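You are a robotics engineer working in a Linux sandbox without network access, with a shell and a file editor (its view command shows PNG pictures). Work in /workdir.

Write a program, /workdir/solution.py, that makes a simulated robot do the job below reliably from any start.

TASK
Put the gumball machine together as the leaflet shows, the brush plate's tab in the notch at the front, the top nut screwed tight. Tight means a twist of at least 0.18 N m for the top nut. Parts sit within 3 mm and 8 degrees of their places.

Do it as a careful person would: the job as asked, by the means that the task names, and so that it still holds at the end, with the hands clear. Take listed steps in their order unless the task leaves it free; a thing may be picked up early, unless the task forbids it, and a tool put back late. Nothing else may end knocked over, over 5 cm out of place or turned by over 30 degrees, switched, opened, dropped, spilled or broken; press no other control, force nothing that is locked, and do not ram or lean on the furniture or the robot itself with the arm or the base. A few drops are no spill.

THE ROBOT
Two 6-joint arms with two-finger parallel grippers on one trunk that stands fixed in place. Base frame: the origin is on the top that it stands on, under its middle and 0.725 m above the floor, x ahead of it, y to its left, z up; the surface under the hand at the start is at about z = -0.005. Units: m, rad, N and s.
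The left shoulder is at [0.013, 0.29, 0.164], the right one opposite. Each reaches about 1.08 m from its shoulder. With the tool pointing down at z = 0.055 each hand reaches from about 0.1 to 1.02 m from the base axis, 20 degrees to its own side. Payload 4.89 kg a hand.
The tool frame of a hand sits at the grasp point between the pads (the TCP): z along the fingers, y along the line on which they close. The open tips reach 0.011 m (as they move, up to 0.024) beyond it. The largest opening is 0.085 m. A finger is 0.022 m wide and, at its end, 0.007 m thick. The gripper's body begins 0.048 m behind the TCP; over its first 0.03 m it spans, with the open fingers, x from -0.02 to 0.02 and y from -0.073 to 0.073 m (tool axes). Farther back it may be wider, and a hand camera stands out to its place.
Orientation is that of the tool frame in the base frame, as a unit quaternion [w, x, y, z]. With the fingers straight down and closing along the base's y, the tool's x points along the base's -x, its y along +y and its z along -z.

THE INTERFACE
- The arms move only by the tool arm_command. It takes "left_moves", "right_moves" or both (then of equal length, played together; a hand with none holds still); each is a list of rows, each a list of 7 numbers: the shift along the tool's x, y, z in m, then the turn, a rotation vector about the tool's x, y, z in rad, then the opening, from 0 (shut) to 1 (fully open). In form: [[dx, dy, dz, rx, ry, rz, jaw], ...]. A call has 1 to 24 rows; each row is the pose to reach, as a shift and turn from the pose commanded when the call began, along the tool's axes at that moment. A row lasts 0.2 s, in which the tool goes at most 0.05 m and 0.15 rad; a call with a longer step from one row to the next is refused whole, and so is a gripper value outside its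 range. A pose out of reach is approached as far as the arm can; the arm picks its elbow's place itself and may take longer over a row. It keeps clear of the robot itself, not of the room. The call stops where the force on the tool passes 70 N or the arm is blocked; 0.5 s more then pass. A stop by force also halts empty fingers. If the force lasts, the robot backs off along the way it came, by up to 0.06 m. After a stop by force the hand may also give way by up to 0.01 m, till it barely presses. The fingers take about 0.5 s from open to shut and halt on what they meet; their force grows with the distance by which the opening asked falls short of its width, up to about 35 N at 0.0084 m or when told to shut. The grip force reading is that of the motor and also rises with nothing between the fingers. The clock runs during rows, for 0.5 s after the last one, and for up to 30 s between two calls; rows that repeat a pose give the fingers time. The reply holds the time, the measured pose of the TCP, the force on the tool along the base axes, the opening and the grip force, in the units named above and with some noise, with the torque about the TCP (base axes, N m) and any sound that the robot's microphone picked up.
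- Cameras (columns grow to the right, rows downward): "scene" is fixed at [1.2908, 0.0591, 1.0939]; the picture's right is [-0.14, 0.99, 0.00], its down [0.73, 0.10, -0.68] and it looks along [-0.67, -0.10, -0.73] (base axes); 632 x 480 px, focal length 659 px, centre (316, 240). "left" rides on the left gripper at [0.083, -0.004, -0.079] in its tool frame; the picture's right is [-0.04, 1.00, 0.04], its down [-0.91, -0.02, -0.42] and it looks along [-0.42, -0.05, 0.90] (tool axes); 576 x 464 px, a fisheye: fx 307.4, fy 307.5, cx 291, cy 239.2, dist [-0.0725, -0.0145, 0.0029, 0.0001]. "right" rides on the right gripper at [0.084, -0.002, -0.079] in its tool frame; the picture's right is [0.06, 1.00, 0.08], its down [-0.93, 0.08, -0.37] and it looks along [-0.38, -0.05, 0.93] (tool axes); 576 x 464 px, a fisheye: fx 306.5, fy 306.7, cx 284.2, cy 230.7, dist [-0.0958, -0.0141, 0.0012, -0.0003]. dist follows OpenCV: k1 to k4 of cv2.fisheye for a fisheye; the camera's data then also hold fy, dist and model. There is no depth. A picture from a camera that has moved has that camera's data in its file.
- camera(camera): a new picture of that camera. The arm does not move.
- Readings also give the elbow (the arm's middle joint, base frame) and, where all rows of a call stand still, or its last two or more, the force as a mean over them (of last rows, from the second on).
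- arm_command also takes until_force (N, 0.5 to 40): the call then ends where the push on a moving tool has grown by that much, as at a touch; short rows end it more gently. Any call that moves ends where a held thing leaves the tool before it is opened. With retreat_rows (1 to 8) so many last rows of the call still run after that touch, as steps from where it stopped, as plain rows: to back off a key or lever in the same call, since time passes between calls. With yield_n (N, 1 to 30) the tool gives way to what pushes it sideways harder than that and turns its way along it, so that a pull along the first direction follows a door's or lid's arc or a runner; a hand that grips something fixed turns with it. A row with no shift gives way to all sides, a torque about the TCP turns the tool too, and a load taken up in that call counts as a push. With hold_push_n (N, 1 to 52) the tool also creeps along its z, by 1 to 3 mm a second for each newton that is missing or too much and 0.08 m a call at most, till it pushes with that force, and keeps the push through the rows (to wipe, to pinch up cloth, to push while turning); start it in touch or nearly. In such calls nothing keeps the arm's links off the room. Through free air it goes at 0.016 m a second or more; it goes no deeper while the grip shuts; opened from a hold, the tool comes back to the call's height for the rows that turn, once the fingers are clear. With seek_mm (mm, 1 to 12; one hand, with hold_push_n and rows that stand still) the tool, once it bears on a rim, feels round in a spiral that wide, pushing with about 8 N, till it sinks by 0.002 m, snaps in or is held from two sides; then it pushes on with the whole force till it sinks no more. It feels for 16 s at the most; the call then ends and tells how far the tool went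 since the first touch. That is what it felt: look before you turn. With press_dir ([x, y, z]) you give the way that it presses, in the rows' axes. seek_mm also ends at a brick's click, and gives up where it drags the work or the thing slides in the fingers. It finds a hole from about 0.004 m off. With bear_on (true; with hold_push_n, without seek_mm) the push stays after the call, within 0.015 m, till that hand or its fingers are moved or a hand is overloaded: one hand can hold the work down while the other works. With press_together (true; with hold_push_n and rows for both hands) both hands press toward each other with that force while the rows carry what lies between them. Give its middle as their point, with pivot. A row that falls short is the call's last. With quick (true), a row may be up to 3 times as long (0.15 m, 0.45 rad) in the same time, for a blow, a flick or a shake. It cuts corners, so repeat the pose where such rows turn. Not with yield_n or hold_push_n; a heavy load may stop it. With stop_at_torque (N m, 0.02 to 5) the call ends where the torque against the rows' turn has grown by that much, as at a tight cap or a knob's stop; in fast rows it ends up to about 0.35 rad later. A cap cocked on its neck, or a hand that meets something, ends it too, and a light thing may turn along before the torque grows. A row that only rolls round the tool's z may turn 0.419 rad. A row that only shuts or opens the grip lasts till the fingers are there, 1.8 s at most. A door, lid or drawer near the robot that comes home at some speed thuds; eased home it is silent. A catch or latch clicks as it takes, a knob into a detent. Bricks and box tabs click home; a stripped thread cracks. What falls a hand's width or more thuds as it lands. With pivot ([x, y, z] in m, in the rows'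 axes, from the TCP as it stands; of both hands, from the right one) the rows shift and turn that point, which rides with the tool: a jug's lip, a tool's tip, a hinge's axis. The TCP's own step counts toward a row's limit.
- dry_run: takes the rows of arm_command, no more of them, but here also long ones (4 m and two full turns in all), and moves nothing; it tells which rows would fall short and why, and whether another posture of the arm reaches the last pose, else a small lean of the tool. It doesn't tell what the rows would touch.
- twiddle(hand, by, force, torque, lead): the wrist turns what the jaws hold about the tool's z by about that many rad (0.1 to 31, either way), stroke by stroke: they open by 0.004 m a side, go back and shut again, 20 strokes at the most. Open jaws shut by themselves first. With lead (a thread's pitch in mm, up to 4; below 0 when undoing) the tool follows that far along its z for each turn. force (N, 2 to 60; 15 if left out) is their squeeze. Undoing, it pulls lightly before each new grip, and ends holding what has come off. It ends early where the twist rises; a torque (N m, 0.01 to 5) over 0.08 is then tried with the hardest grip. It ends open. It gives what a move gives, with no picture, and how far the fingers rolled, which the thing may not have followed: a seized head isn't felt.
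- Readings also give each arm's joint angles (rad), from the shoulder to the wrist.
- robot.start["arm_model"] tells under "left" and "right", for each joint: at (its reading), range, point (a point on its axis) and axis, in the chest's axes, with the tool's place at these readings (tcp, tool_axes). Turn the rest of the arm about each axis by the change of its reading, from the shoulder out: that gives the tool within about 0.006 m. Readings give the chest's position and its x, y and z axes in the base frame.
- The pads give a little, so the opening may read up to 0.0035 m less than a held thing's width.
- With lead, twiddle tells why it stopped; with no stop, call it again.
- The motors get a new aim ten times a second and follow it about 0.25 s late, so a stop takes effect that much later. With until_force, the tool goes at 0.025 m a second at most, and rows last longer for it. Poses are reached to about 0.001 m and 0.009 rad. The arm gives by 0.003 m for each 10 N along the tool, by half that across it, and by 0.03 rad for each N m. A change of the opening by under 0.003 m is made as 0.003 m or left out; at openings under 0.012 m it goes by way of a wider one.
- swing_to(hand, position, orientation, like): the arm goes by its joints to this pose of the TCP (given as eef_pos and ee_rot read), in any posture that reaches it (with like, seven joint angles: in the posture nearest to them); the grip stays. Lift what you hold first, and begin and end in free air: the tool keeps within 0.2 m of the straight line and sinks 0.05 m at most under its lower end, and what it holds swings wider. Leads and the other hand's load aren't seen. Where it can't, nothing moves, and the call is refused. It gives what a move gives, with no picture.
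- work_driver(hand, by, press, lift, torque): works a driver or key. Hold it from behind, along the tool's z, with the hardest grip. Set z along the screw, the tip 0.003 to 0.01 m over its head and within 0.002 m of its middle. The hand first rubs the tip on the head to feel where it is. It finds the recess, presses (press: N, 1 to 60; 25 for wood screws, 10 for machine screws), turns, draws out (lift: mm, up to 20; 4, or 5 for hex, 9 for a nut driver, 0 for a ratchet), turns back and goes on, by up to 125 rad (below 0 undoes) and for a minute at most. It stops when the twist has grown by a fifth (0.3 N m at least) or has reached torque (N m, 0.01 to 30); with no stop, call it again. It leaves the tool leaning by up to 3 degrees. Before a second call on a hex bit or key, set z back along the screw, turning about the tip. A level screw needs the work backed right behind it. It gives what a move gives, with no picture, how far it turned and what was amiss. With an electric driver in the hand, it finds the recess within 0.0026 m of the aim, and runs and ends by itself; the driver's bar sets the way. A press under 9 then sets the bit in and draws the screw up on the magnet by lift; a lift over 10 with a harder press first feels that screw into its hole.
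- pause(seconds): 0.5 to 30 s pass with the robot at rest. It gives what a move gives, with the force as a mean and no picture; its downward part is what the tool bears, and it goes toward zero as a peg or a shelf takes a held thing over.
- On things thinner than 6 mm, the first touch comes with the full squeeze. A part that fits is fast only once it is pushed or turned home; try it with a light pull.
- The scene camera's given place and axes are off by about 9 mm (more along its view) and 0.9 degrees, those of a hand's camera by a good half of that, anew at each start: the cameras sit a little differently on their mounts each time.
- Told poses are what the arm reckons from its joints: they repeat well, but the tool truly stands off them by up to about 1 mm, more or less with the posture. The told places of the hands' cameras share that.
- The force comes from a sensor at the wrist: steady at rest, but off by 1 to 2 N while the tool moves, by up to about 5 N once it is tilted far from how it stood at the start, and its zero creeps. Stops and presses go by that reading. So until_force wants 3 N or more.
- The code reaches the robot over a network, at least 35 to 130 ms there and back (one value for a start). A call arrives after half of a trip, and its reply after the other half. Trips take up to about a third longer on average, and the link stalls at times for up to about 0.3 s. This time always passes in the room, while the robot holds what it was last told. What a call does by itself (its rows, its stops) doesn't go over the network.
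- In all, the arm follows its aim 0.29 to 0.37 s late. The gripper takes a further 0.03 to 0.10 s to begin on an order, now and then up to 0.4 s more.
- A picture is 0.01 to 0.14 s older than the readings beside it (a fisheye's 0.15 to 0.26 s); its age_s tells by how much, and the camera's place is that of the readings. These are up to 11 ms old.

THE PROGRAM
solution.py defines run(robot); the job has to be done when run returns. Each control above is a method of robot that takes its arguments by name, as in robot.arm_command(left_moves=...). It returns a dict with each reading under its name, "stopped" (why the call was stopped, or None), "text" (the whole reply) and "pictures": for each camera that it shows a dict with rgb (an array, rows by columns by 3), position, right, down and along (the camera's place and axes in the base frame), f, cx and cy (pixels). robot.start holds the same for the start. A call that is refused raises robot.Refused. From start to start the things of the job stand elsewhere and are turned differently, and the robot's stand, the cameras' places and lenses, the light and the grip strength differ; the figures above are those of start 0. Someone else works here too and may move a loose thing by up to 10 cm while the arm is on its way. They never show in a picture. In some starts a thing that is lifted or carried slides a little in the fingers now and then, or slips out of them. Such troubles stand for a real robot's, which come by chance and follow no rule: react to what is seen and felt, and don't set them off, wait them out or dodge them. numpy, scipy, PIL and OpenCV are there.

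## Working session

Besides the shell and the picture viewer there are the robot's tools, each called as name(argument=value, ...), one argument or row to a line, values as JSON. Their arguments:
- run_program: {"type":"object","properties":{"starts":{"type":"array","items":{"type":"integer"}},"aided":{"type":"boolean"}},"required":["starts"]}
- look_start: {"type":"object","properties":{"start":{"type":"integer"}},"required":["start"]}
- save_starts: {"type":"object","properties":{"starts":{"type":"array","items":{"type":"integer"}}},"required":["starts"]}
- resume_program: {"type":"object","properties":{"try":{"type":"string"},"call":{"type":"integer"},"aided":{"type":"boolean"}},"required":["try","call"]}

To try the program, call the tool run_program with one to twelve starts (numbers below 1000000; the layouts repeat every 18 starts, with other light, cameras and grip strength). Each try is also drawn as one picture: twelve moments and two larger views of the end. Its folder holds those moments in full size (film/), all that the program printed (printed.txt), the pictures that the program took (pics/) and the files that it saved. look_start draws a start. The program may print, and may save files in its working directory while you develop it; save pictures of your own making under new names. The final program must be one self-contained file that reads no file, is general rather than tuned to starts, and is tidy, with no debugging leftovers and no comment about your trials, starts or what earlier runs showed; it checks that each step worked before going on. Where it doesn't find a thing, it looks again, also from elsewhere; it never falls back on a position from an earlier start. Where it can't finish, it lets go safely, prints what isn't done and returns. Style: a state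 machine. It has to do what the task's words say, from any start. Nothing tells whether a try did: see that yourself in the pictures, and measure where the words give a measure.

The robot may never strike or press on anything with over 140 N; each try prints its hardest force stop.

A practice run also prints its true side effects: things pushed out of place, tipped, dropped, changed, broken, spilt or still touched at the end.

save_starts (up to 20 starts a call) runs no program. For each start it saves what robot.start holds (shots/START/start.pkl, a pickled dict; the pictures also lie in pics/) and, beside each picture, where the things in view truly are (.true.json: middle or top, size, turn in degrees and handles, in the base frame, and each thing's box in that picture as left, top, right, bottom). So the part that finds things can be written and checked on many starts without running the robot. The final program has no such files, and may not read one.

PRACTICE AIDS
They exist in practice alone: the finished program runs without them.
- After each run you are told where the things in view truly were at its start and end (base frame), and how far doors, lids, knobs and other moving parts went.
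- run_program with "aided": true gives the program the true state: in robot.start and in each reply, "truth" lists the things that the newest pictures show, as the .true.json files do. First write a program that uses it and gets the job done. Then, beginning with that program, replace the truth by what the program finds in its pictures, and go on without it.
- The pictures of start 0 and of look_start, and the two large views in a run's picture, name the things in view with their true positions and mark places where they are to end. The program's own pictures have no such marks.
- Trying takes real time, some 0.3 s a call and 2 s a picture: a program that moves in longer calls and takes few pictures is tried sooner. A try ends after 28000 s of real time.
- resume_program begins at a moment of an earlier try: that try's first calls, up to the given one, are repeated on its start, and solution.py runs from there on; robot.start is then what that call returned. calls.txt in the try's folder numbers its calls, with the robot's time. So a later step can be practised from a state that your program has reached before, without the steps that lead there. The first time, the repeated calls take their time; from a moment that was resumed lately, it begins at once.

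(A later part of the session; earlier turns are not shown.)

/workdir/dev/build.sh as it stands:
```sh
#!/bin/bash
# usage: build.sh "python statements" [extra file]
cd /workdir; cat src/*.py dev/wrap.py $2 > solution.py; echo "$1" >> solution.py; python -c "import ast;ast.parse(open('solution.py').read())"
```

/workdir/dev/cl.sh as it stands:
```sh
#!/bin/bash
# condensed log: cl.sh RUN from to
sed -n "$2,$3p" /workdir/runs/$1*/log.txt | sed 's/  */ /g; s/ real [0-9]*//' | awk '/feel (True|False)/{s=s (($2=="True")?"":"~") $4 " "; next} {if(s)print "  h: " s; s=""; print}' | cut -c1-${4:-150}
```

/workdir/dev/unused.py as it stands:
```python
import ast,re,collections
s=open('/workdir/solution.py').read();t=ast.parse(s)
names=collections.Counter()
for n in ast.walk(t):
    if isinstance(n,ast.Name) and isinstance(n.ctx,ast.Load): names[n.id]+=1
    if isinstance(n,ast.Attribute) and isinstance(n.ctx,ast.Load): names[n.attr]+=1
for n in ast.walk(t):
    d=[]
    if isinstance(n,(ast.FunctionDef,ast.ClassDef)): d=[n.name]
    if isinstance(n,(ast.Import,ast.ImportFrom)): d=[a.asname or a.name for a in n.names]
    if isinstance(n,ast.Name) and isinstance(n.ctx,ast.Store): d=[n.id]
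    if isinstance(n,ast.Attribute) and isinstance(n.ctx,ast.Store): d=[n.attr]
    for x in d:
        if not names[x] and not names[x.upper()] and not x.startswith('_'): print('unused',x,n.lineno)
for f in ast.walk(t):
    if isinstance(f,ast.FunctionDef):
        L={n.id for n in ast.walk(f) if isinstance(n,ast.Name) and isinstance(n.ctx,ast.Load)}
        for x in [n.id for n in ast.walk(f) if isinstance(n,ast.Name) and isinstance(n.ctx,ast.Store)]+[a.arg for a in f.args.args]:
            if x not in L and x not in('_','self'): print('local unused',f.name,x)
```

```bash
cd /workdir && cat src/*.py > solution.py && python dev/unused.py; awk 'length>120' solution.py; cp solution.py bak/solution_087.py; cp -r src bak/src_087; dev/cl.sh 086_start741 160 190; dev/cl.sh 086_start742 10 100
```

```text
local unused edges eye
 fit base pic 90 agree 0.71 seen 0.83 shift [0.4 0.1 1.4] yaw -0.1 true-est [-1. 0. -2.] tall +1 yaw -0
 sits True lid pic 90 agree 0.78 seen 3.0 off [-0.5 -0.6 -0.2] tilt 0.7 yaw 0.0 true-est [-1. -1. -1.] tall +1
[call 299 t 590] 5 NEXT
[call 299 t 590] 6 CHOOSE
 grip left (0, -11) 0 yaws 292 307 room 68 
[call 299 t 590] 6 SIGHT
 fit lid pic 93 agree 0.82 seen 2.00 shift [-0.8 -1.4 -0. ] yaw 0.0 true-est [ 0. 1. -1.] tall +1
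[call 307 t 605] 6 APPROACH
APPROACH: no free way for the left arm
[call 307 t 605] 6 RECOVER
[call 307 t 605] 6 SEEK
 fit lid pic 95 agree 0.84 seen 2.00 shift [-0.1 0.7 0.1] yaw 0.0 true-est [ 0. -0. -1.] tall +1
 find top nut pic 95 ('1.00', 0.0, array([ 0.1415, -0.2026, 0.0076]), array([0., 0., 1.]), 'true-est [-1. -0. -1.] tall -0')
 find top nut pic 95 ('1.00', 0.0, array([ 0.1415, -0.2026, 0.0076]), array([0., 0., 1.]), 'true-est [-1. -0. -1.] tall -0')
 find top nut pic 97 ('0.83', 0.0, array([ 0.1414, -0.2029, 0.0076]), array([0., 0., 1.]), 'true-est [-0. -0. -1.] tall -0')
[call 319 t 671] 6 CHOOSE
 grip left (0, -11) 0 yaws 232 247 room 74 
[call 319 t 671] 6 SIGHT
 fit lid pic 100 agree 0.80 seen 2.00 shift [ 0.1 -0.4 -0.3] yaw 0.0 true-est [ 0. 0. -0.] tall +1
[call 326 t 684] 6 APPROACH
 fit top nut pic 101 agree 0.90 seen 1.00 shift [ 0. -0.4 0. ] yaw 0.0 true-est [-0. 0. -1.] tall -0
 fit top nut pic 102 agree 0.66 seen 1.00 shift [ 0.8 -0.4 0. ] yaw 0.0 true-est [-1. 1. -1.] tall -0
[call 330 t 691] 6 GRASP
 fit top nut pic 103 agree 0.63 seen 2.79 shift [-0.5 -0.4 -0.9] yaw 0.0 true-est [0. 1. 0.] tall -0
 fit top nut pic 103 agree 0.56 seen 0.79 shift [-0.2 0.1 0. ] yaw 0.0 true-est [0. 1. 0.] tall -0
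 hold pic 104 agree 0.56 free 0.69 slide [0. 0.2 0.2] turn [ 0. -0. 0.] true-est [0. 1. 1.] tall -0
[call 338 t 700] 6 CARRY
 route [[0.14, -0.2, 0.03, -2.22], [0.14, -0.2, 0.15, -2.22], [0.24, -0.2, 0.15, -2.09], [0.24, -0.2, 0.25, -2.09], [0.36, -0.2, 0.25, -1.96]]
[call 341 t 712] 6 AIM
 hold pic 105 agree 0.55 free 0.68 slide [ 0. 0.2 -0.1] turn [ 0. -0. 0.] true-est [-0. 0. -0.] tall +1
 fit lid pic 105 agree 0.74 seen 0.79 shift [-0. -0.2 0. ] yaw 0.0 true-est [0. 0. 0.] tall +1
  h: 13.7 
 fit candy wheel pic 18 agree 0.88 seen 0.67 shift [0.3 0.5 0. ] yaw 0.1 true-est [-1. -1. 2.] tall +0 yaw -0
 hold pic 19 agree 0.84 free 0.87 slide [0.2 0.1 0.3] turn [-0.1 0. 0.1] true-est [-1. -1. 2.] tall +0 yaw 0
[call 50 t 124] 0 CARRY
 route [[0.72, -0.39, 0.03, -2.72], [0.71, -0.38, 0.03, -1.78], [0.71, -0.38, 0.26, -1.78], [0.62, -0.25, 0.26, -0.85]]
 ! 52 heard: thud
 ! 52 stopped in row 5 (right hand): the held thing left the tool; the commanded pose is now the measured one
CARRY: the candy wheel slipped out of the fingers
[call 52 t 131] 0 RECOVER
[call 56 t 136] 0 SEEK
 fit base pic 21 agree 0.86 seen 2.00 shift [0.6 0.1 1.6] yaw 0.6 true-est [ 0. 1. -0.] tall -2 yaw -1
 find candy wheel pic 21 ('0.93', 0.0, array([ 0.7156, -0.385 , 0.0056]), array([0., 0., 1.]), 'true-est [-1. 1. 2.] tall +0 yaw 0')
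 find candy wheel pic 21 ('0.93', 0.0, array([ 0.7156, -0.385 , 0.0056]), array([0., 0., 1.]), 'true-est [-1. 1. 2.] tall +0 yaw 0')
 find candy wheel pic 23 ('0.94', 0.0, array([ 0.7148, -0.3842, 0.0056]), array([0., 0., 1.]), 'true-est [0. 0. 2.] tall +0 yaw -0')
[call 66 t 166] 0 CHOOSE
 grip right (15, -8) 0 yaws 272 392 room 35 [ 0.3506 -0.154 ]
[call 66 t 166] 0 APPROACH
 fit candy wheel pic 24 agree 1.00 seen 1.00 shift [ 0.2 -0.5 0. ] yaw -0.1 true-est [-0. 1. 2.] tall +0 yaw 0
 fit candy wheel pic 25 agree 0.98 seen 1.00 shift [ 0.3 -0.3 0. ] yaw 0.1 true-est [-0. 1. 2.] tall +0 yaw -0
[call 70 t 180] 0 GRASP
  h: 13.5 
 fit candy wheel pic 26 agree 0.75 seen 0.74 shift [-0. -0.3 0. ] yaw -0.0 true-est [-0. 1. 2.] tall +0 yaw -0
 hold pic 27 agree 0.76 free 0.99 slide [ 0.3 -0.1 -0.1] turn [0. 0. 0.1] true-est [0. 1. 3.] tall -1 yaw -0
[call 79 t 191] 0 SET_DOWN
 route planner
 hold pic 28 agree 0.83 free 0.98 slide [ 0.1 -0.2 0. ] turn [-0. 0. 0.1] true-est [-0. 0. 3.] tall +0 yaw -0
  h: -0.0 
[call 87 t 214] 0 SEEK
 fit base pic 30 agree 0.85 seen 1.78 shift [ 0.4 -0.5 1.6] yaw -0.6 true-est [-0. 1. -0.] tall -2 yaw -0
 find candy wheel pic 30 ('0.90', 0.0, array([ 0.3476, -0.154 , 0.0056]), array([0., 0., 1.]), 'true-est [2. 0. 2.] tall +0 yaw -1')
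 find candy wheel pic 30 ('0.90', 0.0, array([ 0.3476, -0.154 , 0.0056]), array([0., 0., 1.]), 'true-est [2. 0. 2.] tall +0 yaw -1')
 find candy wheel pic 32 ('0.88', 0.0, array([ 0.3496, -0.1548, 0.0056]), array([0., 0., 1.]), 'true-est [0. 1. 2.] tall +0 yaw 0')
[call 97 t 243] 0 CHOOSE
 grip left (56, 6) 0 yaws 16 71 room 35 
[call 97 t 243] 0 SIGHT
 fit base pic 35 agree 0.90 seen 2.00 shift [0.2 0.1 1.2] yaw 0.6 true-est [-0. 1. 0.] tall -2 yaw -1
[call 105 t 261] 0 APPROACH
 fit candy wheel pic 36 agree 1.00 seen 1.00 shift [ 0. -0.1 0. ] yaw 0.4 true-est [0. 1. 2.] tall +0 yaw -0
 fit candy wheel pic 37 agree 0.95 seen 1.00 shift [0.1 0.3 0. ] yaw -0.1 true-est [0. 1. 2.] tall +0 yaw -0
[call 109 t 269] 0 GRASP
 fit candy wheel pic 38 agree 0.92 seen 0.63 shift [-0.7 -0.3 0. ] yaw 0.5 true-est [-0. -0. 2.] tall +0 yaw 0
 hold pic 39 agree 0.75 free 0.93 slide [-0.1 -0. -0.1] turn [ 0.1 0. -0.1] true-est [1. 0. 3.] tall +0 yaw 0
[call 117 t 278] 0 CARRY
 route [[0.35, -0.16, 0.03, 0.28], [0.35, -0.16, 0.06, 0.28], [0.53, -0.12, 0.06, 0.28], [0.53, -0.12, 0.26, 0.28], [0.63, -0.25, 0.26, 1.24]]
[call 119 t 290] 0 AIM
 SLID pic 40 agree 0.92 free 0.96 slide [-0.5 -0. -0.7] turn [ 3.1 0. -2.1] true-est [0. 0. 3.] tall +0 yaw 0
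 fit base pic 40 agree 0.00 seen 0.00 shift [0. 0. 0.] yaw 0.0 true-est [-0. 1. 1.] tall -2 yaw -1
 hold pic 41 agree 0.82 free 0.94 slide [ 0.1 -0.1 0.2] turn [ 0.2 -0. -0.1] true-est [0. 1. 3.] tall +0 yaw 0
[call 122 t 292] 0 LOWER
 hold pic 42 agree 0.83 free 0.96 slide [-0. 0.2 -0. ] turn [-0.1 0. 0.1] true-est [-0. 1. 2.] tall +0 yaw 1
  h: ~186.8 ~141.8 ~96.4 70.4 
[call 129 t 314] 0 RELEASE
[call 132 t 318] 0 INSPECT
 fit base pic 45 agree 0.92 seen 2.55 shift [-0.2 -0.3 0.2] yaw -0.3 true-est [-0. 1. 1.] tall -2 yaw -1
 sits True candy wheel pic 45 agree 0.93 seen 3.0 off [0.7 0.1 0.7] tilt 0.6 yaw 0.7 true-est [0. 0. 3.] tall +0 yaw 0
[call 138 t 325] 0 NEXT
[call 138 t 325] 1 CHOOSE
 grip left (50, 0) 0 yaws 73 162 room 9 
[call 138 t 325] 1 SIGHT
 fit base pic 48 agree 0.88 seen 2.00 shift [ 0.2 1.1 -0.4] yaw -0.3 true-est [-0. 0. 2.] tall -2 yaw -0
[call 145 t 342] 1 APPROACH
 fit brush plate pic 49 agree 0.94 seen 1.00 shift [-0.9 -0.9 0. ] yaw -0.7 true-est [0. 1. 3.] tall +0 yaw -0
 fit brush plate pic 50 agree 0.87 seen 1.00 shift [0.1 0.1 0. ] yaw 0.4 true-est [0. 1. 3.] tall +0 yaw -1
[call 151 t 357] 1 GRASP
  h: 8.2 
GRASP: the fingers met something on their way to the brush plate
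[call 154 t 362] 1 RECOVER
[call 159 t 369] 1 SEEK
 fit base pic 52 agree 0.80 seen 2.00 shift [ 0.1 -0.7 0.2] yaw 0.8 true-est [-1. 1. 1.] tall -2 yaw -1
 find brush plate pic 52 ('0.75', 0.0, array([ 0.8001, -0.1572, 0.0001]), array([0., 0., 1.]), 'true-est [-0. 1. 3.] tall +0 yaw -0')
 find brush plate pic 52 ('0.75', 0.0, array([ 0.8001, -0.1572, 0.0001]), array([0., 0., 1.]), 'true-est [-0. 1. 3.] tall +0 yaw -0')
 find brush plate pic 54 ('0.80', 0.0, array([ 0.7993, -0.1575, 0.0001]), array([0., 0., 1.]), 'true-est [1. 1. 3.] tall +0 yaw -0')
[call 171 t 411] 1 CHOOSE
 grip left (50, 0) 0 yaws 95 185 room 13 
[call 171 t 411] 1 SIGHT
 fit base pic 57 agree 0.89 seen 2.00 shift [-0.3 0.7 -0.5] yaw -0.6 true-est [-0. 0. 2.] tall -2 yaw -1
[call 179 t 434] 1 APPROACH
 fit brush plate pic 58 agree 0.87 seen 1.00 shift [0.4 0.2 0. ] yaw 0.1 true-est [0. 1. 3.] tall +0 yaw -0
 fit brush plate pic 59 agree 0.90 seen 1.00 shift [-0.2 0.3 0. ] yaw 0.1 true-est [0. 1. 3.] tall +0 yaw -1
[call 185 t 450] 1 GRASP
 fit brush plate pic 60 agree 0.75 seen 0.81 shift [ 0.1 -0.1 0. ] yaw 0.1 true-est [1. 1. 3.] tall +0 yaw -1
 hold pic 61 agree 0.74 free 0.75 slide [ 0.4 -0.4 0.4] turn [-0.1 0. 0.1] true-est [0. 1. 3.] tall +0 yaw -1
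[call 193 t 459] 1 CARRY
 route planner
[call 197 t 482] 1 AIM
 hold pic 62 agree 0.57 free 0.67 slide [-0.3 -0.1 -0.3] turn [ 0. 0. -0.] true-est [-1. 0. 3.] tall +1 yaw -1
 fit base pic 62 agree 0.00 seen 0.00 shift [0. 0. 0.] yaw 0.0 true-est [-0. 0. 1.] tall -2 yaw -1
 hold pic 63 agree 0.58 free 0.66 slide [0.2 0.2 0.2] turn [-0. 0. 0.] true-est [-2. 1. 2.] tall +0 yaw -1
```

run_program(
  starts=[746,747,748,749,750,751,752,753,754,755,756,757],
)

```text
start 746: the program ran to its end; ended at 1156 s after 487 calls; force stops 0; side effects: none; picture: runs/087_start746/film.png
truly, at the start (base frame, m): candy wheel middle [0.16, 0.651, 0.004], turned -121.0 degrees; brush plate middle [0.198, 0.315, -0.001], turned -176.0 degrees; rod sleeve middle [0.257, 0.852, 0.031], turned -130.0 degrees; gasket middle [0.159, 0.846, -0.006], turned -106.0 degrees; globe middle [0.158, 0.148, 0.049], turned -172.0 degrees; gumball machine lid middle [0.34, 0.686, 0.006], turned 154.0 degrees; top nut middle [0.342, 0.241, 0.002], turned 68.0 degrees; thumb nut middle [0.404, -0.049, 0.004], turned 157.0 degrees; thumb nut middle [0.415, -0.099, 0.004], turned -180.0 degrees; thumb nut middle [0.406, -0.164, 0.004], turned 179.0 degrees; leaflet middle [0.593, -0.246, 0.122], turned -91.0 degrees; scrap tray middle [0.241, -0.058, 0.004], turned -83.0 degrees; clamp plate middle [0.404, -0.273, -0.002], turned -91.0 degrees
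truly, at the end (base frame, m): candy wheel middle [0.265, 0.474, 0.077], turned -114.0 degrees; brush plate middle [0.251, 0.48, 0.083], turned -112.0 degrees; rod sleeve middle [0.264, 0.474, 0.133], turned -147.0 degrees; gasket middle [0.264, 0.475, 0.067], turned -124.0 degrees; globe middle [0.266, 0.474, 0.129], turned -84.0 degrees; gumball machine lid middle [0.265, 0.474, 0.198], turned 130.0 degrees; top nut middle [0.265, 0.474, 0.226], turned -54.0 degrees; gumball machine base middle [0.259, 0.476, 0.107], turned -112.0 degrees
INSPECT: the candy wheel does not show in its place
the lid is not where it was
the gumball machine is put together

start 747: the program ran to its end; ended at 871 s after 353 calls; force stops 0; side effects: none; picture: runs/087_start747/film.png
truly, at the start (base frame, m): candy wheel middle [0.321, -0.019, 0.006], turned -38.0 degrees; brush plate middle [0.539, -0.08, 0.0], turned 128.0 degrees; rod sleeve middle [0.531, -0.503, 0.035], turned 107.0 degrees; gasket middle [0.701, -0.483, -0.005], turned 106.0 degrees; globe middle [0.203, 0.046, 0.054], turned 154.0 degrees; gumball machine lid middle [0.552, -0.335, 0.008], turned -60.0 degrees; top nut middle [0.26, -0.27, 0.004], turned 37.0 degrees; leaflet middle [0.394, -0.552, 0.118], turned 133.0 degrees; gumball machine base middle [0.408, -0.214, 0.115], turned 140.0 degrees
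truly, at the end (base frame, m): candy wheel middle [0.404, -0.22, 0.083], turned -100.0 degrees; brush plate middle [0.415, -0.206, 0.089], turned 140.0 degrees; rod sleeve middle [0.404, -0.22, 0.142], turned 144.0 degrees; gasket middle [0.405, -0.22, 0.072], turned 137.0 degrees; globe middle [0.404, -0.221, 0.139], turned 109.0 degrees; gumball machine lid middle [0.404, -0.22, 0.211], turned -45.0 degrees; top nut middle [0.404, -0.219, 0.241], turned -62.0 degrees; scrap tray middle [0.071, 0.189, 0.004], turned 122.0 degrees
the gumball machine is put together

start 748: the program ran to its end; ended at 1152 s after 475 calls; force stops 0; side effects: none; picture: runs/087_start748/film.png
truly, at the start (base frame, m): candy wheel middle [0.824, -0.325, 0.015], turned -128.0 degrees; brush plate middle [0.696, 0.003, 0.009], turned -176.0 degrees; rod sleeve middle [0.416, -0.477, 0.045], turned -154.0 degrees; gasket middle [0.637, -0.533, 0.004], turned -130.0 degrees; globe middle [0.738, 0.166, 0.065], turned 2.0 degrees; gumball machine lid middle [0.581, -0.351, 0.017], turned -46.0 degrees; top nut middle [0.466, 0.051, 0.013], turned -118.0 degrees; gumball machine base middle [0.623, -0.164, 0.129], turned 32.0 degrees; leaflet middle [0.274, -0.419, 0.135], turned 86.0 degrees; thumb nut middle [0.503, 0.376, 0.013], turned -7.0 degrees
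truly, at the end (base frame, m): candy wheel middle [0.621, -0.159, 0.096], turned 152.0 degrees; brush plate middle [0.63, -0.173, 0.103], turned 33.0 degrees; rod sleeve middle [0.621, -0.158, 0.158], turned -114.0 degrees; gasket middle [0.619, -0.159, 0.084], turned -84.0 degrees; globe middle [0.621, -0.159, 0.154], turned -23.0 degrees; gumball machine lid middle [0.621, -0.159, 0.23], turned -45.0 degrees; top nut middle [0.62, -0.158, 0.261], turned 106.0 degrees; leaflet middle [0.274, -0.419, 0.135], turned 86.0 degrees; gumball machine base middle [0.624, -0.164, 0.129], turned 32.0 degrees
CARRY: the globe slipped out of the fingers
CARRY: the lid slipped out of the fingers
the gumball machine is put together

start 749: the program ran to its end; ended at 492 s after 154 calls; force stops 0; side effects: none; picture: runs/087_start749/film.png
truly, at the start (base frame, m): candy wheel middle [0.785, -0.389, 0.013], turned 82.0 degrees; brush plate middle [0.716, -0.132, 0.007], turned 140.0 degrees; rod sleeve middle [0.678, -0.449, 0.041], turned -48.0 degrees; gasket middle [0.583, -0.579, 0.002], turned -88.0 degrees; globe middle [0.623, 0.093, 0.06], turned 6.0 degrees; gumball machine lid middle [0.539, -0.447, 0.015], turned 3.0 degrees; top nut middle [0.619, -0.14, 0.011], turned 78.0 degrees; gumball machine base middle [0.598, -0.25, 0.121], turned 89.0 degrees; thumb nut middle [0.502, 0.285, 0.012], turned 11.0 degrees; thumb nut middle [0.493, 0.355, 0.012], turned 18.0 degrees; leaflet middle [0.288, -0.438, 0.133], turned 94.0 degrees; scrap tray middle [0.679, 0.296, 0.011], turned 81.0 degrees
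truly, at the end (base frame, m): candy wheel middle [0.86, -0.413, 0.013], turned 81.0 degrees; brush plate middle [0.716, -0.132, 0.007], turned 140.0 degrees; rod sleeve middle [0.678, -0.449, 0.041], turned -48.0 degrees; gasket middle [0.583, -0.579, 0.002], turned -88.0 degrees; globe middle [0.623, 0.093, 0.06], turned 6.0 degrees; gumball machine lid middle [0.539, -0.447, 0.015], turned 3.0 degrees; top nut middle [0.619, -0.14, 0.011], turned 78.0 degrees; leaflet middle [0.288, -0.438, 0.133], turned 94.0 degrees; gumball machine base middle [0.598, -0.25, 0.121], turned 89.0 degrees
the candy wheel is not where it was
CHOOSE: no hand can take the candy wheel to the machine
CHOOSE: no hand can take the candy wheel to the machine
CHOOSE: no hand can take the candy wheel to the machine
CHOOSE: no hand can take the candy wheel to the machine
CHOOSE: no hand can take the candy wheel to the machine
CHOOSE: no hand can take the candy wheel to the machine
CHOOSE: no hand can take the candy wheel to the machine
CHOOSE: no hand can take the candy wheel to the machine
CHOOSE: no hand can take the candy wheel to the machine
CHOOSE: no hand can take the candy wheel to the machine
CHOOSE: no hand can take the candy wheel to the machine
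not fitted: candy wheel, brush plate, rod sleeve, gasket, globe, lid, top nut

start 750: the program ran to its end; ended at 1111 s after 453 calls; force stops 0; side effects: none; picture: runs/087_start750/film.png
truly, at the start (base frame, m): candy wheel middle [0.253, 0.481, 0.013], turned 106.0 degrees; brush plate middle [0.22, 0.116, 0.008], turned -93.0 degrees; rod sleeve middle [0.359, 0.407, 0.04], turned 86.0 degrees; gasket middle [0.245, 0.655, 0.003], turned -143.0 degrees; globe middle [0.198, -0.024, 0.057], turned 178.0 degrees; gumball machine lid middle [0.42, 0.256, 0.015], turned 175.0 degrees; top nut middle [0.318, 0.195, 0.011], turned -151.0 degrees; leaflet middle [0.562, 0.599, 0.141], turned -85.0 degrees; gumball machine base middle [0.274, 0.303, 0.114], turned -79.0 degrees; thumb nut middle [0.411, -0.24, 0.012], turned 148.0 degrees
truly, at the end (base frame, m): candy wheel middle [0.28, 0.304, 0.085], turned 41.0 degrees; brush plate middle [0.265, 0.301, 0.091], turned -80.0 degrees; rod sleeve middle [0.28, 0.304, 0.14], turned 70.0 degrees; gasket middle [0.28, 0.305, 0.075], turned 84.0 degrees; globe middle [0.28, 0.304, 0.137], turned -119.0 degrees; gumball machine lid middle [0.28, 0.304, 0.204], turned -178.0 degrees; top nut middle [0.28, 0.304, 0.231], turned 118.0 degrees
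CARRY: the candy wheel slipped out of the fingers
CARRY: the gasket slipped out of the fingers
the gumball machine is put together

start 751: the program ran to its end; ended at 942 s after 378 calls; force stops 0; side effects: none; picture: runs/087_start751/film.png
truly, at the start (base frame, m): candy wheel middle [0.84, -0.054, 0.011], turned -133.0 degrees; brush plate middle [0.806, 0.057, 0.006], turned -89.0 degrees; rod sleeve middle [0.821, -0.338, 0.037], turned 127.0 degrees; gasket middle [0.727, -0.433, 0.001], turned 24.0 degrees; globe middle [0.634, 0.244, 0.055], turned 49.0 degrees; gumball machine lid middle [0.613, -0.285, 0.013], turned -1.0 degrees; top nut middle [0.642, 0.066, 0.009], turned 135.0 degrees; leaflet middle [0.405, -0.4, 0.132], turned 91.0 degrees; gumball machine base middle [0.653, -0.078, 0.111], turned 82.0 degrees; thumb nut middle [0.438, 0.446, 0.011], turned 8.0 degrees; scrap tray middle [0.653, 0.456, 0.009], turned 71.0 degrees; thumb nut middle [0.449, 0.501, 0.011], turned -36.0 degrees
truly, at the end (base frame, m): candy wheel middle [0.648, -0.076, 0.082], turned 82.0 degrees; brush plate middle [0.663, -0.079, 0.088], turned 83.0 degrees; rod sleeve middle [0.647, -0.077, 0.136], turned 148.0 degrees; gasket middle [0.648, -0.076, 0.072], turned 52.0 degrees; globe middle [0.646, -0.077, 0.133], turned 24.0 degrees; gumball machine lid middle [0.647, -0.077, 0.2], turned 19.0 degrees; top nut middle [0.647, -0.077, 0.227], turned 178.0 degrees; leaflet middle [0.405, -0.4, 0.132], turned 91.0 degrees
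the gumball machine is put together

start 752: the program ran to its end; ended at 865 s after 351 calls; force stops 0; side effects: none; picture: runs/087_start752/film.png
truly, at the start (base frame, m): candy wheel middle [0.132, -0.277, 0.008], turned 150.0 degrees; brush plate middle [0.231, -0.104, 0.002], turned 4.0 degrees; rod sleeve middle [0.258, -0.392, 0.037], turned 134.0 degrees; gasket middle [0.413, -0.405, -0.003], turned 110.0 degrees; globe middle [0.175, 0.106, 0.056], turned 54.0 degrees; gumball machine lid middle [0.565, -0.251, 0.01], turned -44.0 degrees; top nut middle [0.149, -0.125, 0.006], turned 37.0 degrees; leaflet middle [0.272, -0.649, 0.132], turned 132.0 degrees; gumball machine base middle [0.321, -0.209, 0.118], turned 130.0 degrees
truly, at the end (base frame, m): candy wheel middle [0.317, -0.214, 0.085], turned 7.0 degrees; brush plate middle [0.33, -0.203, 0.092], turned 130.0 degrees; rod sleeve middle [0.316, -0.214, 0.145], turned 179.0 degrees; gasket middle [0.316, -0.212, 0.074], turned 141.0 degrees; globe middle [0.316, -0.214, 0.142], turned 0.0 degrees; gumball machine lid middle [0.317, -0.214, 0.215], turned -37.0 degrees; top nut middle [0.316, -0.213, 0.245], turned -162.0 degrees
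the gumball machine is put together

start 753: the program ran to its end; ended at 1709 s after 611 calls; force stops 0; side effects: none; picture: runs/087_start753/film.png
truly, at the start (base frame, m): candy wheel middle [0.435, 0.321, 0.011], turned -13.0 degrees; brush plate middle [0.187, 0.288, 0.005], turned -14.0 degrees; rod sleeve middle [0.295, 0.557, 0.04], turned 67.0 degrees; gasket middle [0.397, 0.773, 0.0], turned -30.0 degrees; globe middle [0.282, 0.103, 0.059], turned -64.0 degrees; gumball machine lid middle [0.451, 0.548, 0.013], turned 163.0 degrees; top nut middle [0.424, 0.236, 0.009], turned 136.0 degrees; gumball machine base middle [0.307, 0.416, 0.121], turned -115.0 degrees; leaflet middle [0.652, 0.539, 0.134], turned -101.0 degrees; thumb nut middle [0.417, -0.15, 0.009], turned -151.0 degrees
truly, at the end (base frame, m): candy wheel middle [0.313, 0.413, 0.089], turned 9.0 degrees; brush plate middle [0.297, 0.421, 0.096], turned -115.0 degrees; rod sleeve middle [0.312, 0.413, 0.149], turned 31.0 degrees; gasket middle [0.312, 0.413, 0.078], turned -53.0 degrees; globe middle [0.314, 0.413, 0.146], turned -5.0 degrees; gumball machine lid middle [0.313, 0.413, 0.219], turned 143.0 degrees; top nut middle [0.657, 0.041, 0.009], turned -93.0 degrees; gumball machine base middle [0.307, 0.416, 0.121], turned -115.0 degrees; leaflet middle [0.652, 0.539, 0.134], turned -101.0 degrees
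the globe is not where it was
CARRY: the top nut slipped out of the fingers
SEEK: not found: top nut
SEEK: not found: top nut
SEEK: not found: top nut
SEEK: not found: top nut
not fitted: top nut

start 754: the program ran to its end; ended at 906 s after 350 calls; force stops 0; side effects: none; picture: runs/087_start754/film.png
truly, at the start (base frame, m): candy wheel middle [0.376, -0.098, 0.009], turned -7.0 degrees; brush plate middle [0.398, 0.164, 0.004], turned 96.0 degrees; rod sleeve middle [0.367, -0.206, 0.035], turned 161.0 degrees; gasket middle [0.037, -0.227, 0.0], turned -45.0 degrees; globe middle [0.446, 0.365, 0.052], turned 10.0 degrees; gumball machine lid middle [0.136, -0.067, 0.011], turned -130.0 degrees; top nut middle [0.294, 0.284, 0.008], turned -19.0 degrees; thumb nut middle [0.492, 0.564, 0.009], turned -38.0 degrees; scrap tray middle [0.608, 0.502, 0.009], turned 51.0 degrees; thumb nut middle [0.533, 0.607, 0.009], turned -83.0 degrees; thumb nut middle [0.571, 0.662, 0.009], turned -35.0 degrees; gumball machine base middle [0.275, 0.063, 0.108], turned 24.0 degrees
truly, at the end (base frame, m): candy wheel middle [0.273, 0.067, 0.079], turned 24.0 degrees; brush plate middle [0.279, 0.054, 0.085], turned 23.0 degrees; rod sleeve middle [0.273, 0.067, 0.132], turned -160.0 degrees; gasket middle [0.273, 0.069, 0.069], turned -173.0 degrees; globe middle [0.272, 0.068, 0.129], turned 0.0 degrees; gumball machine lid middle [0.272, 0.068, 0.194], turned -115.0 degrees; top nut middle [0.273, 0.068, 0.221], turned -56.0 degrees; gumball machine base middle [0.275, 0.063, 0.108], turned 24.0 degrees
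the gumball machine is put together

start 755: the program ran to its end; ended at 916 s after 370 calls; force stops 0; side effects: none; picture: runs/087_start755/film.png
truly, at the start (base frame, m): candy wheel middle [0.595, -0.124, 0.01], turned 39.0 degrees; brush plate middle [0.725, -0.483, 0.005], turned 22.0 degrees; rod sleeve middle [0.789, -0.344, 0.037], turned -48.0 degrees; gasket middle [0.581, -0.643, 0.0], turned 141.0 degrees; globe middle [0.738, 0.021, 0.055], turned 100.0 degrees; gumball machine lid middle [0.563, -0.411, 0.012], turned -4.0 degrees; top nut middle [0.47, -0.192, 0.008], turned 87.0 degrees; thumb nut middle [0.509, 0.271, 0.01], turned -10.0 degrees; scrap tray middle [0.698, 0.272, 0.008], turned 81.0 degrees; gumball machine base middle [0.616, -0.274, 0.112], turned 140.0 degrees; thumb nut middle [0.507, 0.325, 0.01], turned -59.0 degrees; thumb nut middle [0.526, 0.388, 0.01], turned 21.0 degrees; leaflet middle [0.3, -0.435, 0.121], turned 93.0 degrees
truly, at the end (base frame, m): candy wheel middle [0.612, -0.278, 0.082], turned 19.0 degrees; brush plate middle [0.622, -0.266, 0.088], turned 140.0 degrees; rod sleeve middle [0.612, -0.278, 0.138], turned 13.0 degrees; gasket middle [0.613, -0.279, 0.072], turned 178.0 degrees; globe middle [0.611, -0.279, 0.134], turned 77.0 degrees; gumball machine lid middle [0.611, -0.279, 0.202], turned 31.0 degrees; top nut middle [0.612, -0.278, 0.229], turned 105.0 degrees; leaflet middle [0.3, -0.435, 0.121], turned 93.0 degrees; gumball machine base middle [0.616, -0.274, 0.112], turned 140.0 degrees
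the gumball machine is put together

start 756: the program ran to its end; ended at 902 s after 394 calls; force stops 0; side effects: none; picture: runs/087_start756/film.png
truly, at the start (base frame, m): candy wheel middle [0.52, -0.192, 0.009], turned 179.0 degrees; brush plate middle [0.373, 0.004, 0.003], turned 74.0 degrees; rod sleeve middle [0.24, -0.238, 0.036], turned -81.0 degrees; gasket middle [0.639, -0.306, -0.001], turned -49.0 degrees; globe middle [0.166, 0.175, 0.053], turned -151.0 degrees; gumball machine lid middle [0.489, -0.347, 0.011], turned -23.0 degrees; top nut middle [0.21, -0.124, 0.007], turned 105.0 degrees; gumball machine base middle [0.324, -0.137, 0.111], turned -175.0 degrees; leaflet middle [0.356, -0.508, 0.123], turned 146.0 degrees
truly, at the end (base frame, m): candy wheel middle [0.326, -0.144, 0.081], turned -178.0 degrees; brush plate middle [0.324, -0.127, 0.087], turned -174.0 degrees; rod sleeve middle [0.325, -0.143, 0.136], turned -72.0 degrees; gasket middle [0.325, -0.143, 0.071], turned -20.0 degrees; globe middle [0.325, -0.144, 0.133], turned 164.0 degrees; gumball machine lid middle [0.325, -0.143, 0.201], turned 7.0 degrees; top nut middle [0.325, -0.143, 0.228], turned -38.0 degrees
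the gumball machine is put together

start 757: the program ran to its end; ended at 969 s after 411 calls; force stops 0; side effects: none; picture: runs/087_start757/film.png
truly, at the start (base frame, m): candy wheel middle [0.226, -0.279, 0.009], turned 146.0 degrees; brush plate middle [0.273, -0.051, 0.004], turned 157.0 degrees; rod sleeve middle [0.496, -0.221, 0.037], turned 144.0 degrees; gasket middle [0.762, -0.349, -0.001], turned 98.0 degrees; globe middle [0.175, 0.133, 0.056], turned 65.0 degrees; gumball machine lid middle [0.462, -0.427, 0.011], turned 150.0 degrees; top nut middle [0.147, -0.052, 0.007], turned 162.0 degrees; leaflet middle [0.337, -0.601, 0.118], turned 130.0 degrees; gumball machine base middle [0.345, -0.166, 0.116], turned 121.0 degrees
truly, at the end (base frame, m): candy wheel middle [0.34, -0.17, 0.085], turned 0.0 degrees; brush plate middle [0.353, -0.162, 0.091], turned 122.0 degrees; rod sleeve middle [0.34, -0.17, 0.143], turned 158.0 degrees; gasket middle [0.34, -0.17, 0.074], turned 113.0 degrees; globe middle [0.338, -0.17, 0.139], turned 21.0 degrees; gumball machine lid middle [0.339, -0.17, 0.21], turned -165.0 degrees; top nut middle [0.339, -0.169, 0.239], turned -60.0 degrees; thumb nut middle [-0.172, 0.076, 0.008], turned 23.0 degrees
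the globe is not where it was
INSPECT: the globe does not show in its place
the gumball machine is put together
```

```bash
cd /workdir && dev/build.sh "" && cat src/g_bench.py
```

```text
# ---------------------------------------------------------------------------------------------
# The bench: what stands where, and how the arms get about
# ---------------------------------------------------------------------------------------------

PARTS = (WHEEL, PLATE, SLEEVE, GASKET, GLOBE, LID, NUT)
HIGH_WRIST, HOVER, LOW = 0.66, 0.1, 0.04
WORK_RADIUS, TALLEST = 0.53, 0.28       # farther from the base, things so tall may stand unseen
ARMS_APART = 0.01                       # the robot lets its arms come no closer


class Bench:
    """things holds the base and the parts on the table; built lists those on the machine.

    Parts that were handled may have fallen over.
    """

    def __init__(self, robot):
        self.link = Link(robot)
        self.hands = [Hand(self.link, side) for side in ("left", "right")]
        self.scale, self.table = 1.06, -0.005
        self.things, self.handled, self.built, self.leaflets, self.overview = {}, set(), [], [], []

    def other(self, hand):
        return self.hands[hand is self.hands[0]]

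    def view(self, hand, picture, close=False):
        """With close, the view is of what is at the fingers: the arms can only be behind that."""
        balls = np.concatenate([hand.balls()[:2 + len(ARM_BALLS)], self.other(hand).balls(), MAST_BALLS])
        fingers = [apply(hand.pose(), corners) for corners in finger_solids(hand.read("width"))]
        return View(picture, hand.lens, balls[:0 if close else None], fingers)

    def look(self, hand, close=False):
        return self.view(hand, self.link.call("camera", camera=hand.side)["pictures"][hand.side], close)

    # Moving

    def space(self, hand, close_to=(), other=True):
        """The room for a hand that is to come close to some parts; without other, that arm can make way."""
        posts = [(*thing.post(), part in close_to or thing.part in close_to)
                 for part, thing in self.things.items() if part is not BASE]
        if BASE in self.things:
            base = self.things[BASE]
            posts += [(*base.position[:2], radius * self.scale * MM, base.point(height)[2], BASE in close_to)
                      for radius, height in [(80, 70), (48, 98), (8, 232)] + [(67, 200)] * (GASKET in self.built)]
        balls = self.other(hand).balls()[:None if other else 3]
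        balls[3:, 3] += ARMS_APART
        return Space(hand.arm, hand.stance()[SWING], hand.shape(), hand.load_shape(), self.table, posts,
                     [leaflet.planes() for leaflet in self.leaflets], balls)

    def travel(self, hand, stance, close_to=()):
        path = self.space(hand, close_to).path(hand.stance(), stance)
        if path is None:
            raise Trouble(f"no free way for the {hand.side} arm")
        hand.follow(path)

    def carry(self, hand, goal, keep_off):
        """Take the load to a tool pose: low over the table where there is room, and up only that far from it."""
        ends = hand.stance(), hand.arm.stance_of(goal)
        first, last = (np.array([*apply(hand.arm.pose(end), hand.load.position), end[SWING] + end[TURN], end[LEAN]])
                       for end in ends)
        keep_off = min(keep_off, length((first - last)[:2]))
        passable = self.space(hand, other=False).checker(*ends, 0.012)
        for height, aside, share, lean in itertools.product(
                (LOW, 0.07, 0.11, 0.16), (0, 0.6, -0.6, 1.2, -1.2), (1, 0.5, 0), (90 * DEG, 49 * DEG)):
            beside = (last[:3] + keep_off * heading(azimuth(first - last) + aside))[:2]
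            level, yaw, lean = self.table + height, first[3] + share * (last - first)[3], min(lean, last[4])
            route = np.array([first, (*first[:2], level, first[3], lean), (*beside, level, yaw, lean),
                              (*beside, last[2], yaw, lean), last])
            route = route[[True, *(np.abs(np.diff(route[:-1], axis=0)).max(1) > 0.02), True]]
            stances = hand.stances_for(np.concatenate([np.linspace(*leg, 30) for leg in itertools.pairwise(route)]))
            if passable(stances):
                self.make_way(hand, stances[::-15][::-1])
                if self.space(hand).checker(*ends, 0.012)(stances):
                    return hand.follow(route, hand.stances_for)
        self.make_way(hand, ends[1:])
        self.travel(hand, ends[1])

    def make_way(self, hand, stances):
        """Put the other arm where it leaves this hand room for these stances and the ways between them."""
        idle = self.other(hand)
        route = np.concatenate([np.linspace(*leg, 6) for leg in itertools.pairwise([hand.stance(), *stances])])
        centres, radii = hand.arm.balls(route, hand.shape())
        parked = np.array([idle.stance()] + [(swing, reach, HIGH_WRIST, idle.stance()[TURN], 0)
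                                             for swing in np.arange(-2.6, 2.61, 0.13) for reach in (0.2, 0.4)])
        idle_centres, idle_radii = idle.arm.balls(parked, idle.shape())
        room = np.min(ball_gaps(idle_centres, centres.reshape(-1, 3), np.tile(radii, len(route))) - idle_radii, 1)
        space = self.space(idle)
        turning = np.linspace(parked * [0, 1, 1, 1, 1] + parked[0] * [1, 0, 0, 0, 0], parked, 12)[2:]
        free = self.space(idle, other=False).clearance(turning).min(0) > 0.02
        worth = np.minimum(room, 0.12) - 0.03 * np.abs(parked[:, SWING] - parked[0, SWING]) - 1.0 * ~free
        for best in np.argsort(-worth)[:3]:
            if worth[best] < min(room[0], 0.12) + 0.005:
                return
            path = space.path(parked[0], parked[best])
            if path:
                return idle.follow(path)

    def room_to_unknown(self, hand, stances):
        """How far the hand keeps from whatever stands outside of the work area."""
        centres, radii = hand.arm.balls(stances, hand.shape())
        room = centres[..., 2] - self.table - TALLEST
        if BASE in self.things:
            room = np.maximum(room, WORK_RADIUS - length((centres - self.things[BASE].position)[..., :2]))
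        return (room - radii)[:, len(ARM_BALLS):].min(1)

    def look_at(self, point, distance, taken=()):
        """A view of a point from above, from as far as can be from the views that were taken."""
        yaws, leans, farther = map(np.ravel, np.meshgrid(all_round(24), np.array([0, 25, 45]) * DEG, (0, 0.09, 0.22)))
        axes, options = tool_axes(yaws, leans), []
        for hand in self.hands:
            eyes = point - (distance + farther[:, None]) * (axes @ hand.mount[:3, 2])
            stances = hand.arm.stance(eyes - axes @ hand.mount[:3, 3], yaws, leans)
            room = np.minimum(self.space(hand, other=False).clearance(stances), self.room_to_unknown(hand, stances))
            worth = 4 * np.minimum(room, 0.04) - 0.06 * length((stances - hand.stance()) * STANCE_METRES)
            worth += np.min([length(eyes - view.eye) for view in taken] or [0], 0) - 3.5 * farther
            options += [(worth[at], hand, stances[at]) for at in np.flatnonzero(room > 0.012)]
        for _, hand, stance in sorted(options, key=lambda option: -option[0])[:12:3]:
            with contextlib.suppress(Trouble):
                self.make_way(hand, [stance])
                self.travel(hand, stance)
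                return self.look(hand)
        raise Trouble("no place to look from")

    # Finding

    def look_round(self):
        """Raise both hands over all that may stand on the table, look about, and calibrate the cameras."""
        views = {hand: [self.view(hand, self.link.robot.start["pictures"][hand.side])] for hand in self.hands}
        for hand in self.hands:
            start, high = hand.stance(), hand.stance()
            high[HEIGHT] = HIGH_WRIST
            upward = np.linspace(start, high, 12)
            high[REACH] = np.clip(start[REACH], 0.3, 0.58) if start[REACH] > 0 else -0.22
            hand.follow([start, *upward[hand.arm.joints(upward)[1] > 0][-1:], high])
        for hand, own in views.items():
            stance = hand.stance()
            sense = 1 if stance[TURN] > 0 else -1
            for turn, lean in ((2.2, 40), (1.1, -5), (0, 45), (-1.1, -5), (-2.2, 40)):
                stance[[TURN, LEAN]] = sense * turn, lean * DEG
                with contextlib.suppress(Trouble):
                    self.travel(hand, stance)
                    own.append(self.look(hand))
            self.draw_in(hand)
            calibrate_aim(own)
            calibrate_place(own, hand.mount, hand.read("width"))
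            for view in own:
                view.clear = view.unblocked()
            calibrate_colour(own)
        return sum(views.values(), [])

    def draw_in(self, hand):
        """Bring the hand upright and near its shoulder; an arm that reaches backward comes round to the front."""
        stance = hand.stance()
        backward = stance[REACH] < 0
        stance[[REACH, HEIGHT, LEAN]] = (-0.2, 0.74, 0) if backward else (0.35, HIGH_WRIST, 0)
        self.travel(hand, stance)
        if backward:
            stance[REACH] = 0.2
            hand.swing_to(stance)

    def may_lie(self, part, place):
        """A part of this machine lies near its base (other nuts lie farther off); only a ring lies round a part."""
        apart = {other: length((thing.position - place)[:2]) for other, thing in self.things.items()
                 if other is not part and (part is not GASKET or other is BASE)}
        return (apart.get(BASE, 0) < {NUT: 0.48, GLOBE: 1.2}.get(part, 0.65)
                and all(distance > other.radius * MM * (0.85 if other in (BASE, PLATE) else 1)
                        for other, distance in apart.items()))

    def on_machine(self, point):
        return length((point - self.things[BASE].position)[:2]) < 0.06

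    def find(self, part, views, loose=False, where=lambda place: True):
        """Search the views for a part on the table; whether it was found."""
        def allowed(place):
            return where(place) and self.may_lie(part, place)

        found = [search(views, looks, self.scale, self.table, allowed, loose)
                 for looks in [part] + (FALLEN.get(part, []) if part in self.handled else [])]
        if any(found):
            self.things[part] = max(filter(None, found), key=lambda thing: merit(thing, nearest_views(views, thing)))
        return any(found)

    def hunt(self, parts, views, middle, **limits):
        """Find these parts, looking from ever more places round the middle where they don't show."""
        spots = [middle + reach * out for reach, count in ((0, 1), (0.2, 5), (0.4, 9))
                 for out in heading(all_round(count))]

        def known(spot):
            points = spot + 0.07 * heading(all_round(12))
            return sum(np.mean(sample(view.clear * (view.paper < 0.5), view.pixels(points), cv2.INTER_NEAREST))
                       / length(view.eye - spot) ** 2 for view in views)

        missing = [part for part in parts if not self.find(part, views, **limits)]
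        while missing and spots:
            spots.sort(key=lambda spot: known(spot) + 15 * length(spot - middle))
            with contextlib.suppress(Trouble):
                views.append(self.look_at(spots.pop(0), 0.36 if {BASE, GLOBE}.isdisjoint(missing) else 0.46))
                missing = [part for part in missing if not self.find(part, views, **limits)]
        if missing:
            raise Trouble("not found: " + ", ".join(part.name for part in missing))

    def track_down(self, part, views, middle):
        """Find a part that has moved, and make sure of it in two new views."""
        tried = []
        while len(tried) < 7:
            self.hunt([part], views, middle, where=lambda place: all(length(place[:2] - old) > 0.02 for old in tried))
            found, close = self.things[part].middle, []
            tried.append(found[:2])
            while len(close) < 4:
                close.append(self.look_at(found, 0.2 + 1.5 * part.radius * MM, taken=close))
                if close[1:] and self.find(part, close[-2:], where=lambda place: length((place - found)[:2]) < 0.06):
                    return
            views = views + close
        raise Trouble(f"the {part.name} does not show clearly")

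    def look_twice(self, point, distance):
        first = self.look_at(point, distance)
        return [first, self.look_at(point, distance, taken=[first])]

    def survey(self):
        views = self.look_round()
        self.leaflets = find_leaflets(views, np.array([hand.balls()[1, :3] for hand in self.hands]))
        plain = [self.things[part] for part in (BASE, WHEEL, LID, GASKET) if self.find(part, views, loose=True)]
        if plain:
            self.scale, self.table = np.median([(thing.scale, thing.position[2]) for thing in plain], 0)
        self.find(GLOBE, views)
        self.hunt([BASE], views, np.array([0.45, 0, self.table]))
        self.overview = views + self.measure_base(views)
        self.leaflets = [replace(leaflet, table=self.table) for leaflet in self.leaflets]
        self.hunt([GLOBE, WHEEL, LID, GASKET, SLEEVE, PLATE, NUT], self.overview, self.things[BASE].position)

    def free_spots(self, part, held=None):
        """Places where the table is bare, those with much room and near the part first."""
        base, here = self.things[BASE].position, np.append((held or self.things[part]).middle[:2], self.table)
        spots = np.concatenate([centre + reach * heading(all_round(1 + int(100 * reach)))
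                                for centre, reaches in ((base, (0.19, 0.24, 0.29, 0.35)), (here, (0, 0.06, 0.12)))
                                for reach in reaches])
        room = np.min([length(spots - thing.position) - other.radius * self.scale * MM
                       for other, thing in self.things.items() if other is not part], 0) - part.radius * MM
        worth = np.minimum(room, 0.1) - 0.25 * length(spots - here)
        patch = np.concatenate([(part.radius + 35) * MM * share * heading(all_round(10)) for share in (0.2, 0.6, 1)])
        return (spots[at] for at in np.argsort(-worth) if room[at] > 0.04 and all(
            share_of(self.overview, point[None], lambda view: view.table) > 0.6 for point in spots[at] + patch))

    def measure_base(self, far_views=()):
        """Take the base's place and front from close by, the first time its size and height too; the views for it."""
        views, freedom = [], on_the_level(BASE) if self.overview else on_the_level(BASE, 0.001, 0.005)
        while len(views) < 6:
            views.append(self.look_at(self.things[BASE].point(70), 0.34, taken=views))
            base = self.things[BASE].fitted(views, freedom, 0.006)
            if base.judged(views[-1:]).agreement < 0.4:
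                views = views[-1:]
                self.hunt([BASE], views, base.position)
                far_views = []
                continue
            sides = [replace(base, pose=base.pose @ upright((0, 0, 0), turn)) for turn in all_round(4)]
            chrome = [np.mean([0.5] + [1 - red for view in [*views, *far_views] for red in face_colours(side, view)])
                      for side in sides]
            if len(views) >= 3 and np.diff(np.sort(chrome))[-1] > 0.25:
                self.things[BASE] = sides[np.argmax(chrome)]
                self.scale, self.table = base.scale, base.position[2]
                return views
        raise Trouble("the front of the base was not made out")


def face_colours(base, view):
    """Which points on the base's front are red in a view: on the coin plate, none are."""
    points = at_height(polyline((62, -15), (62, 15)), 42) * MM
    facing = unit(apply(inverse(base.pose), view.eye) - points * base.scale)[:, 0] > 0.12
    pixels = view.pixels(apply(base.sized, points))
    return np.float32(sample(view.red, pixels, cv2.INTER_NEAREST))[
        facing & (sample(view.clear, pixels, cv2.INTER_NEAREST) > 0)]
```

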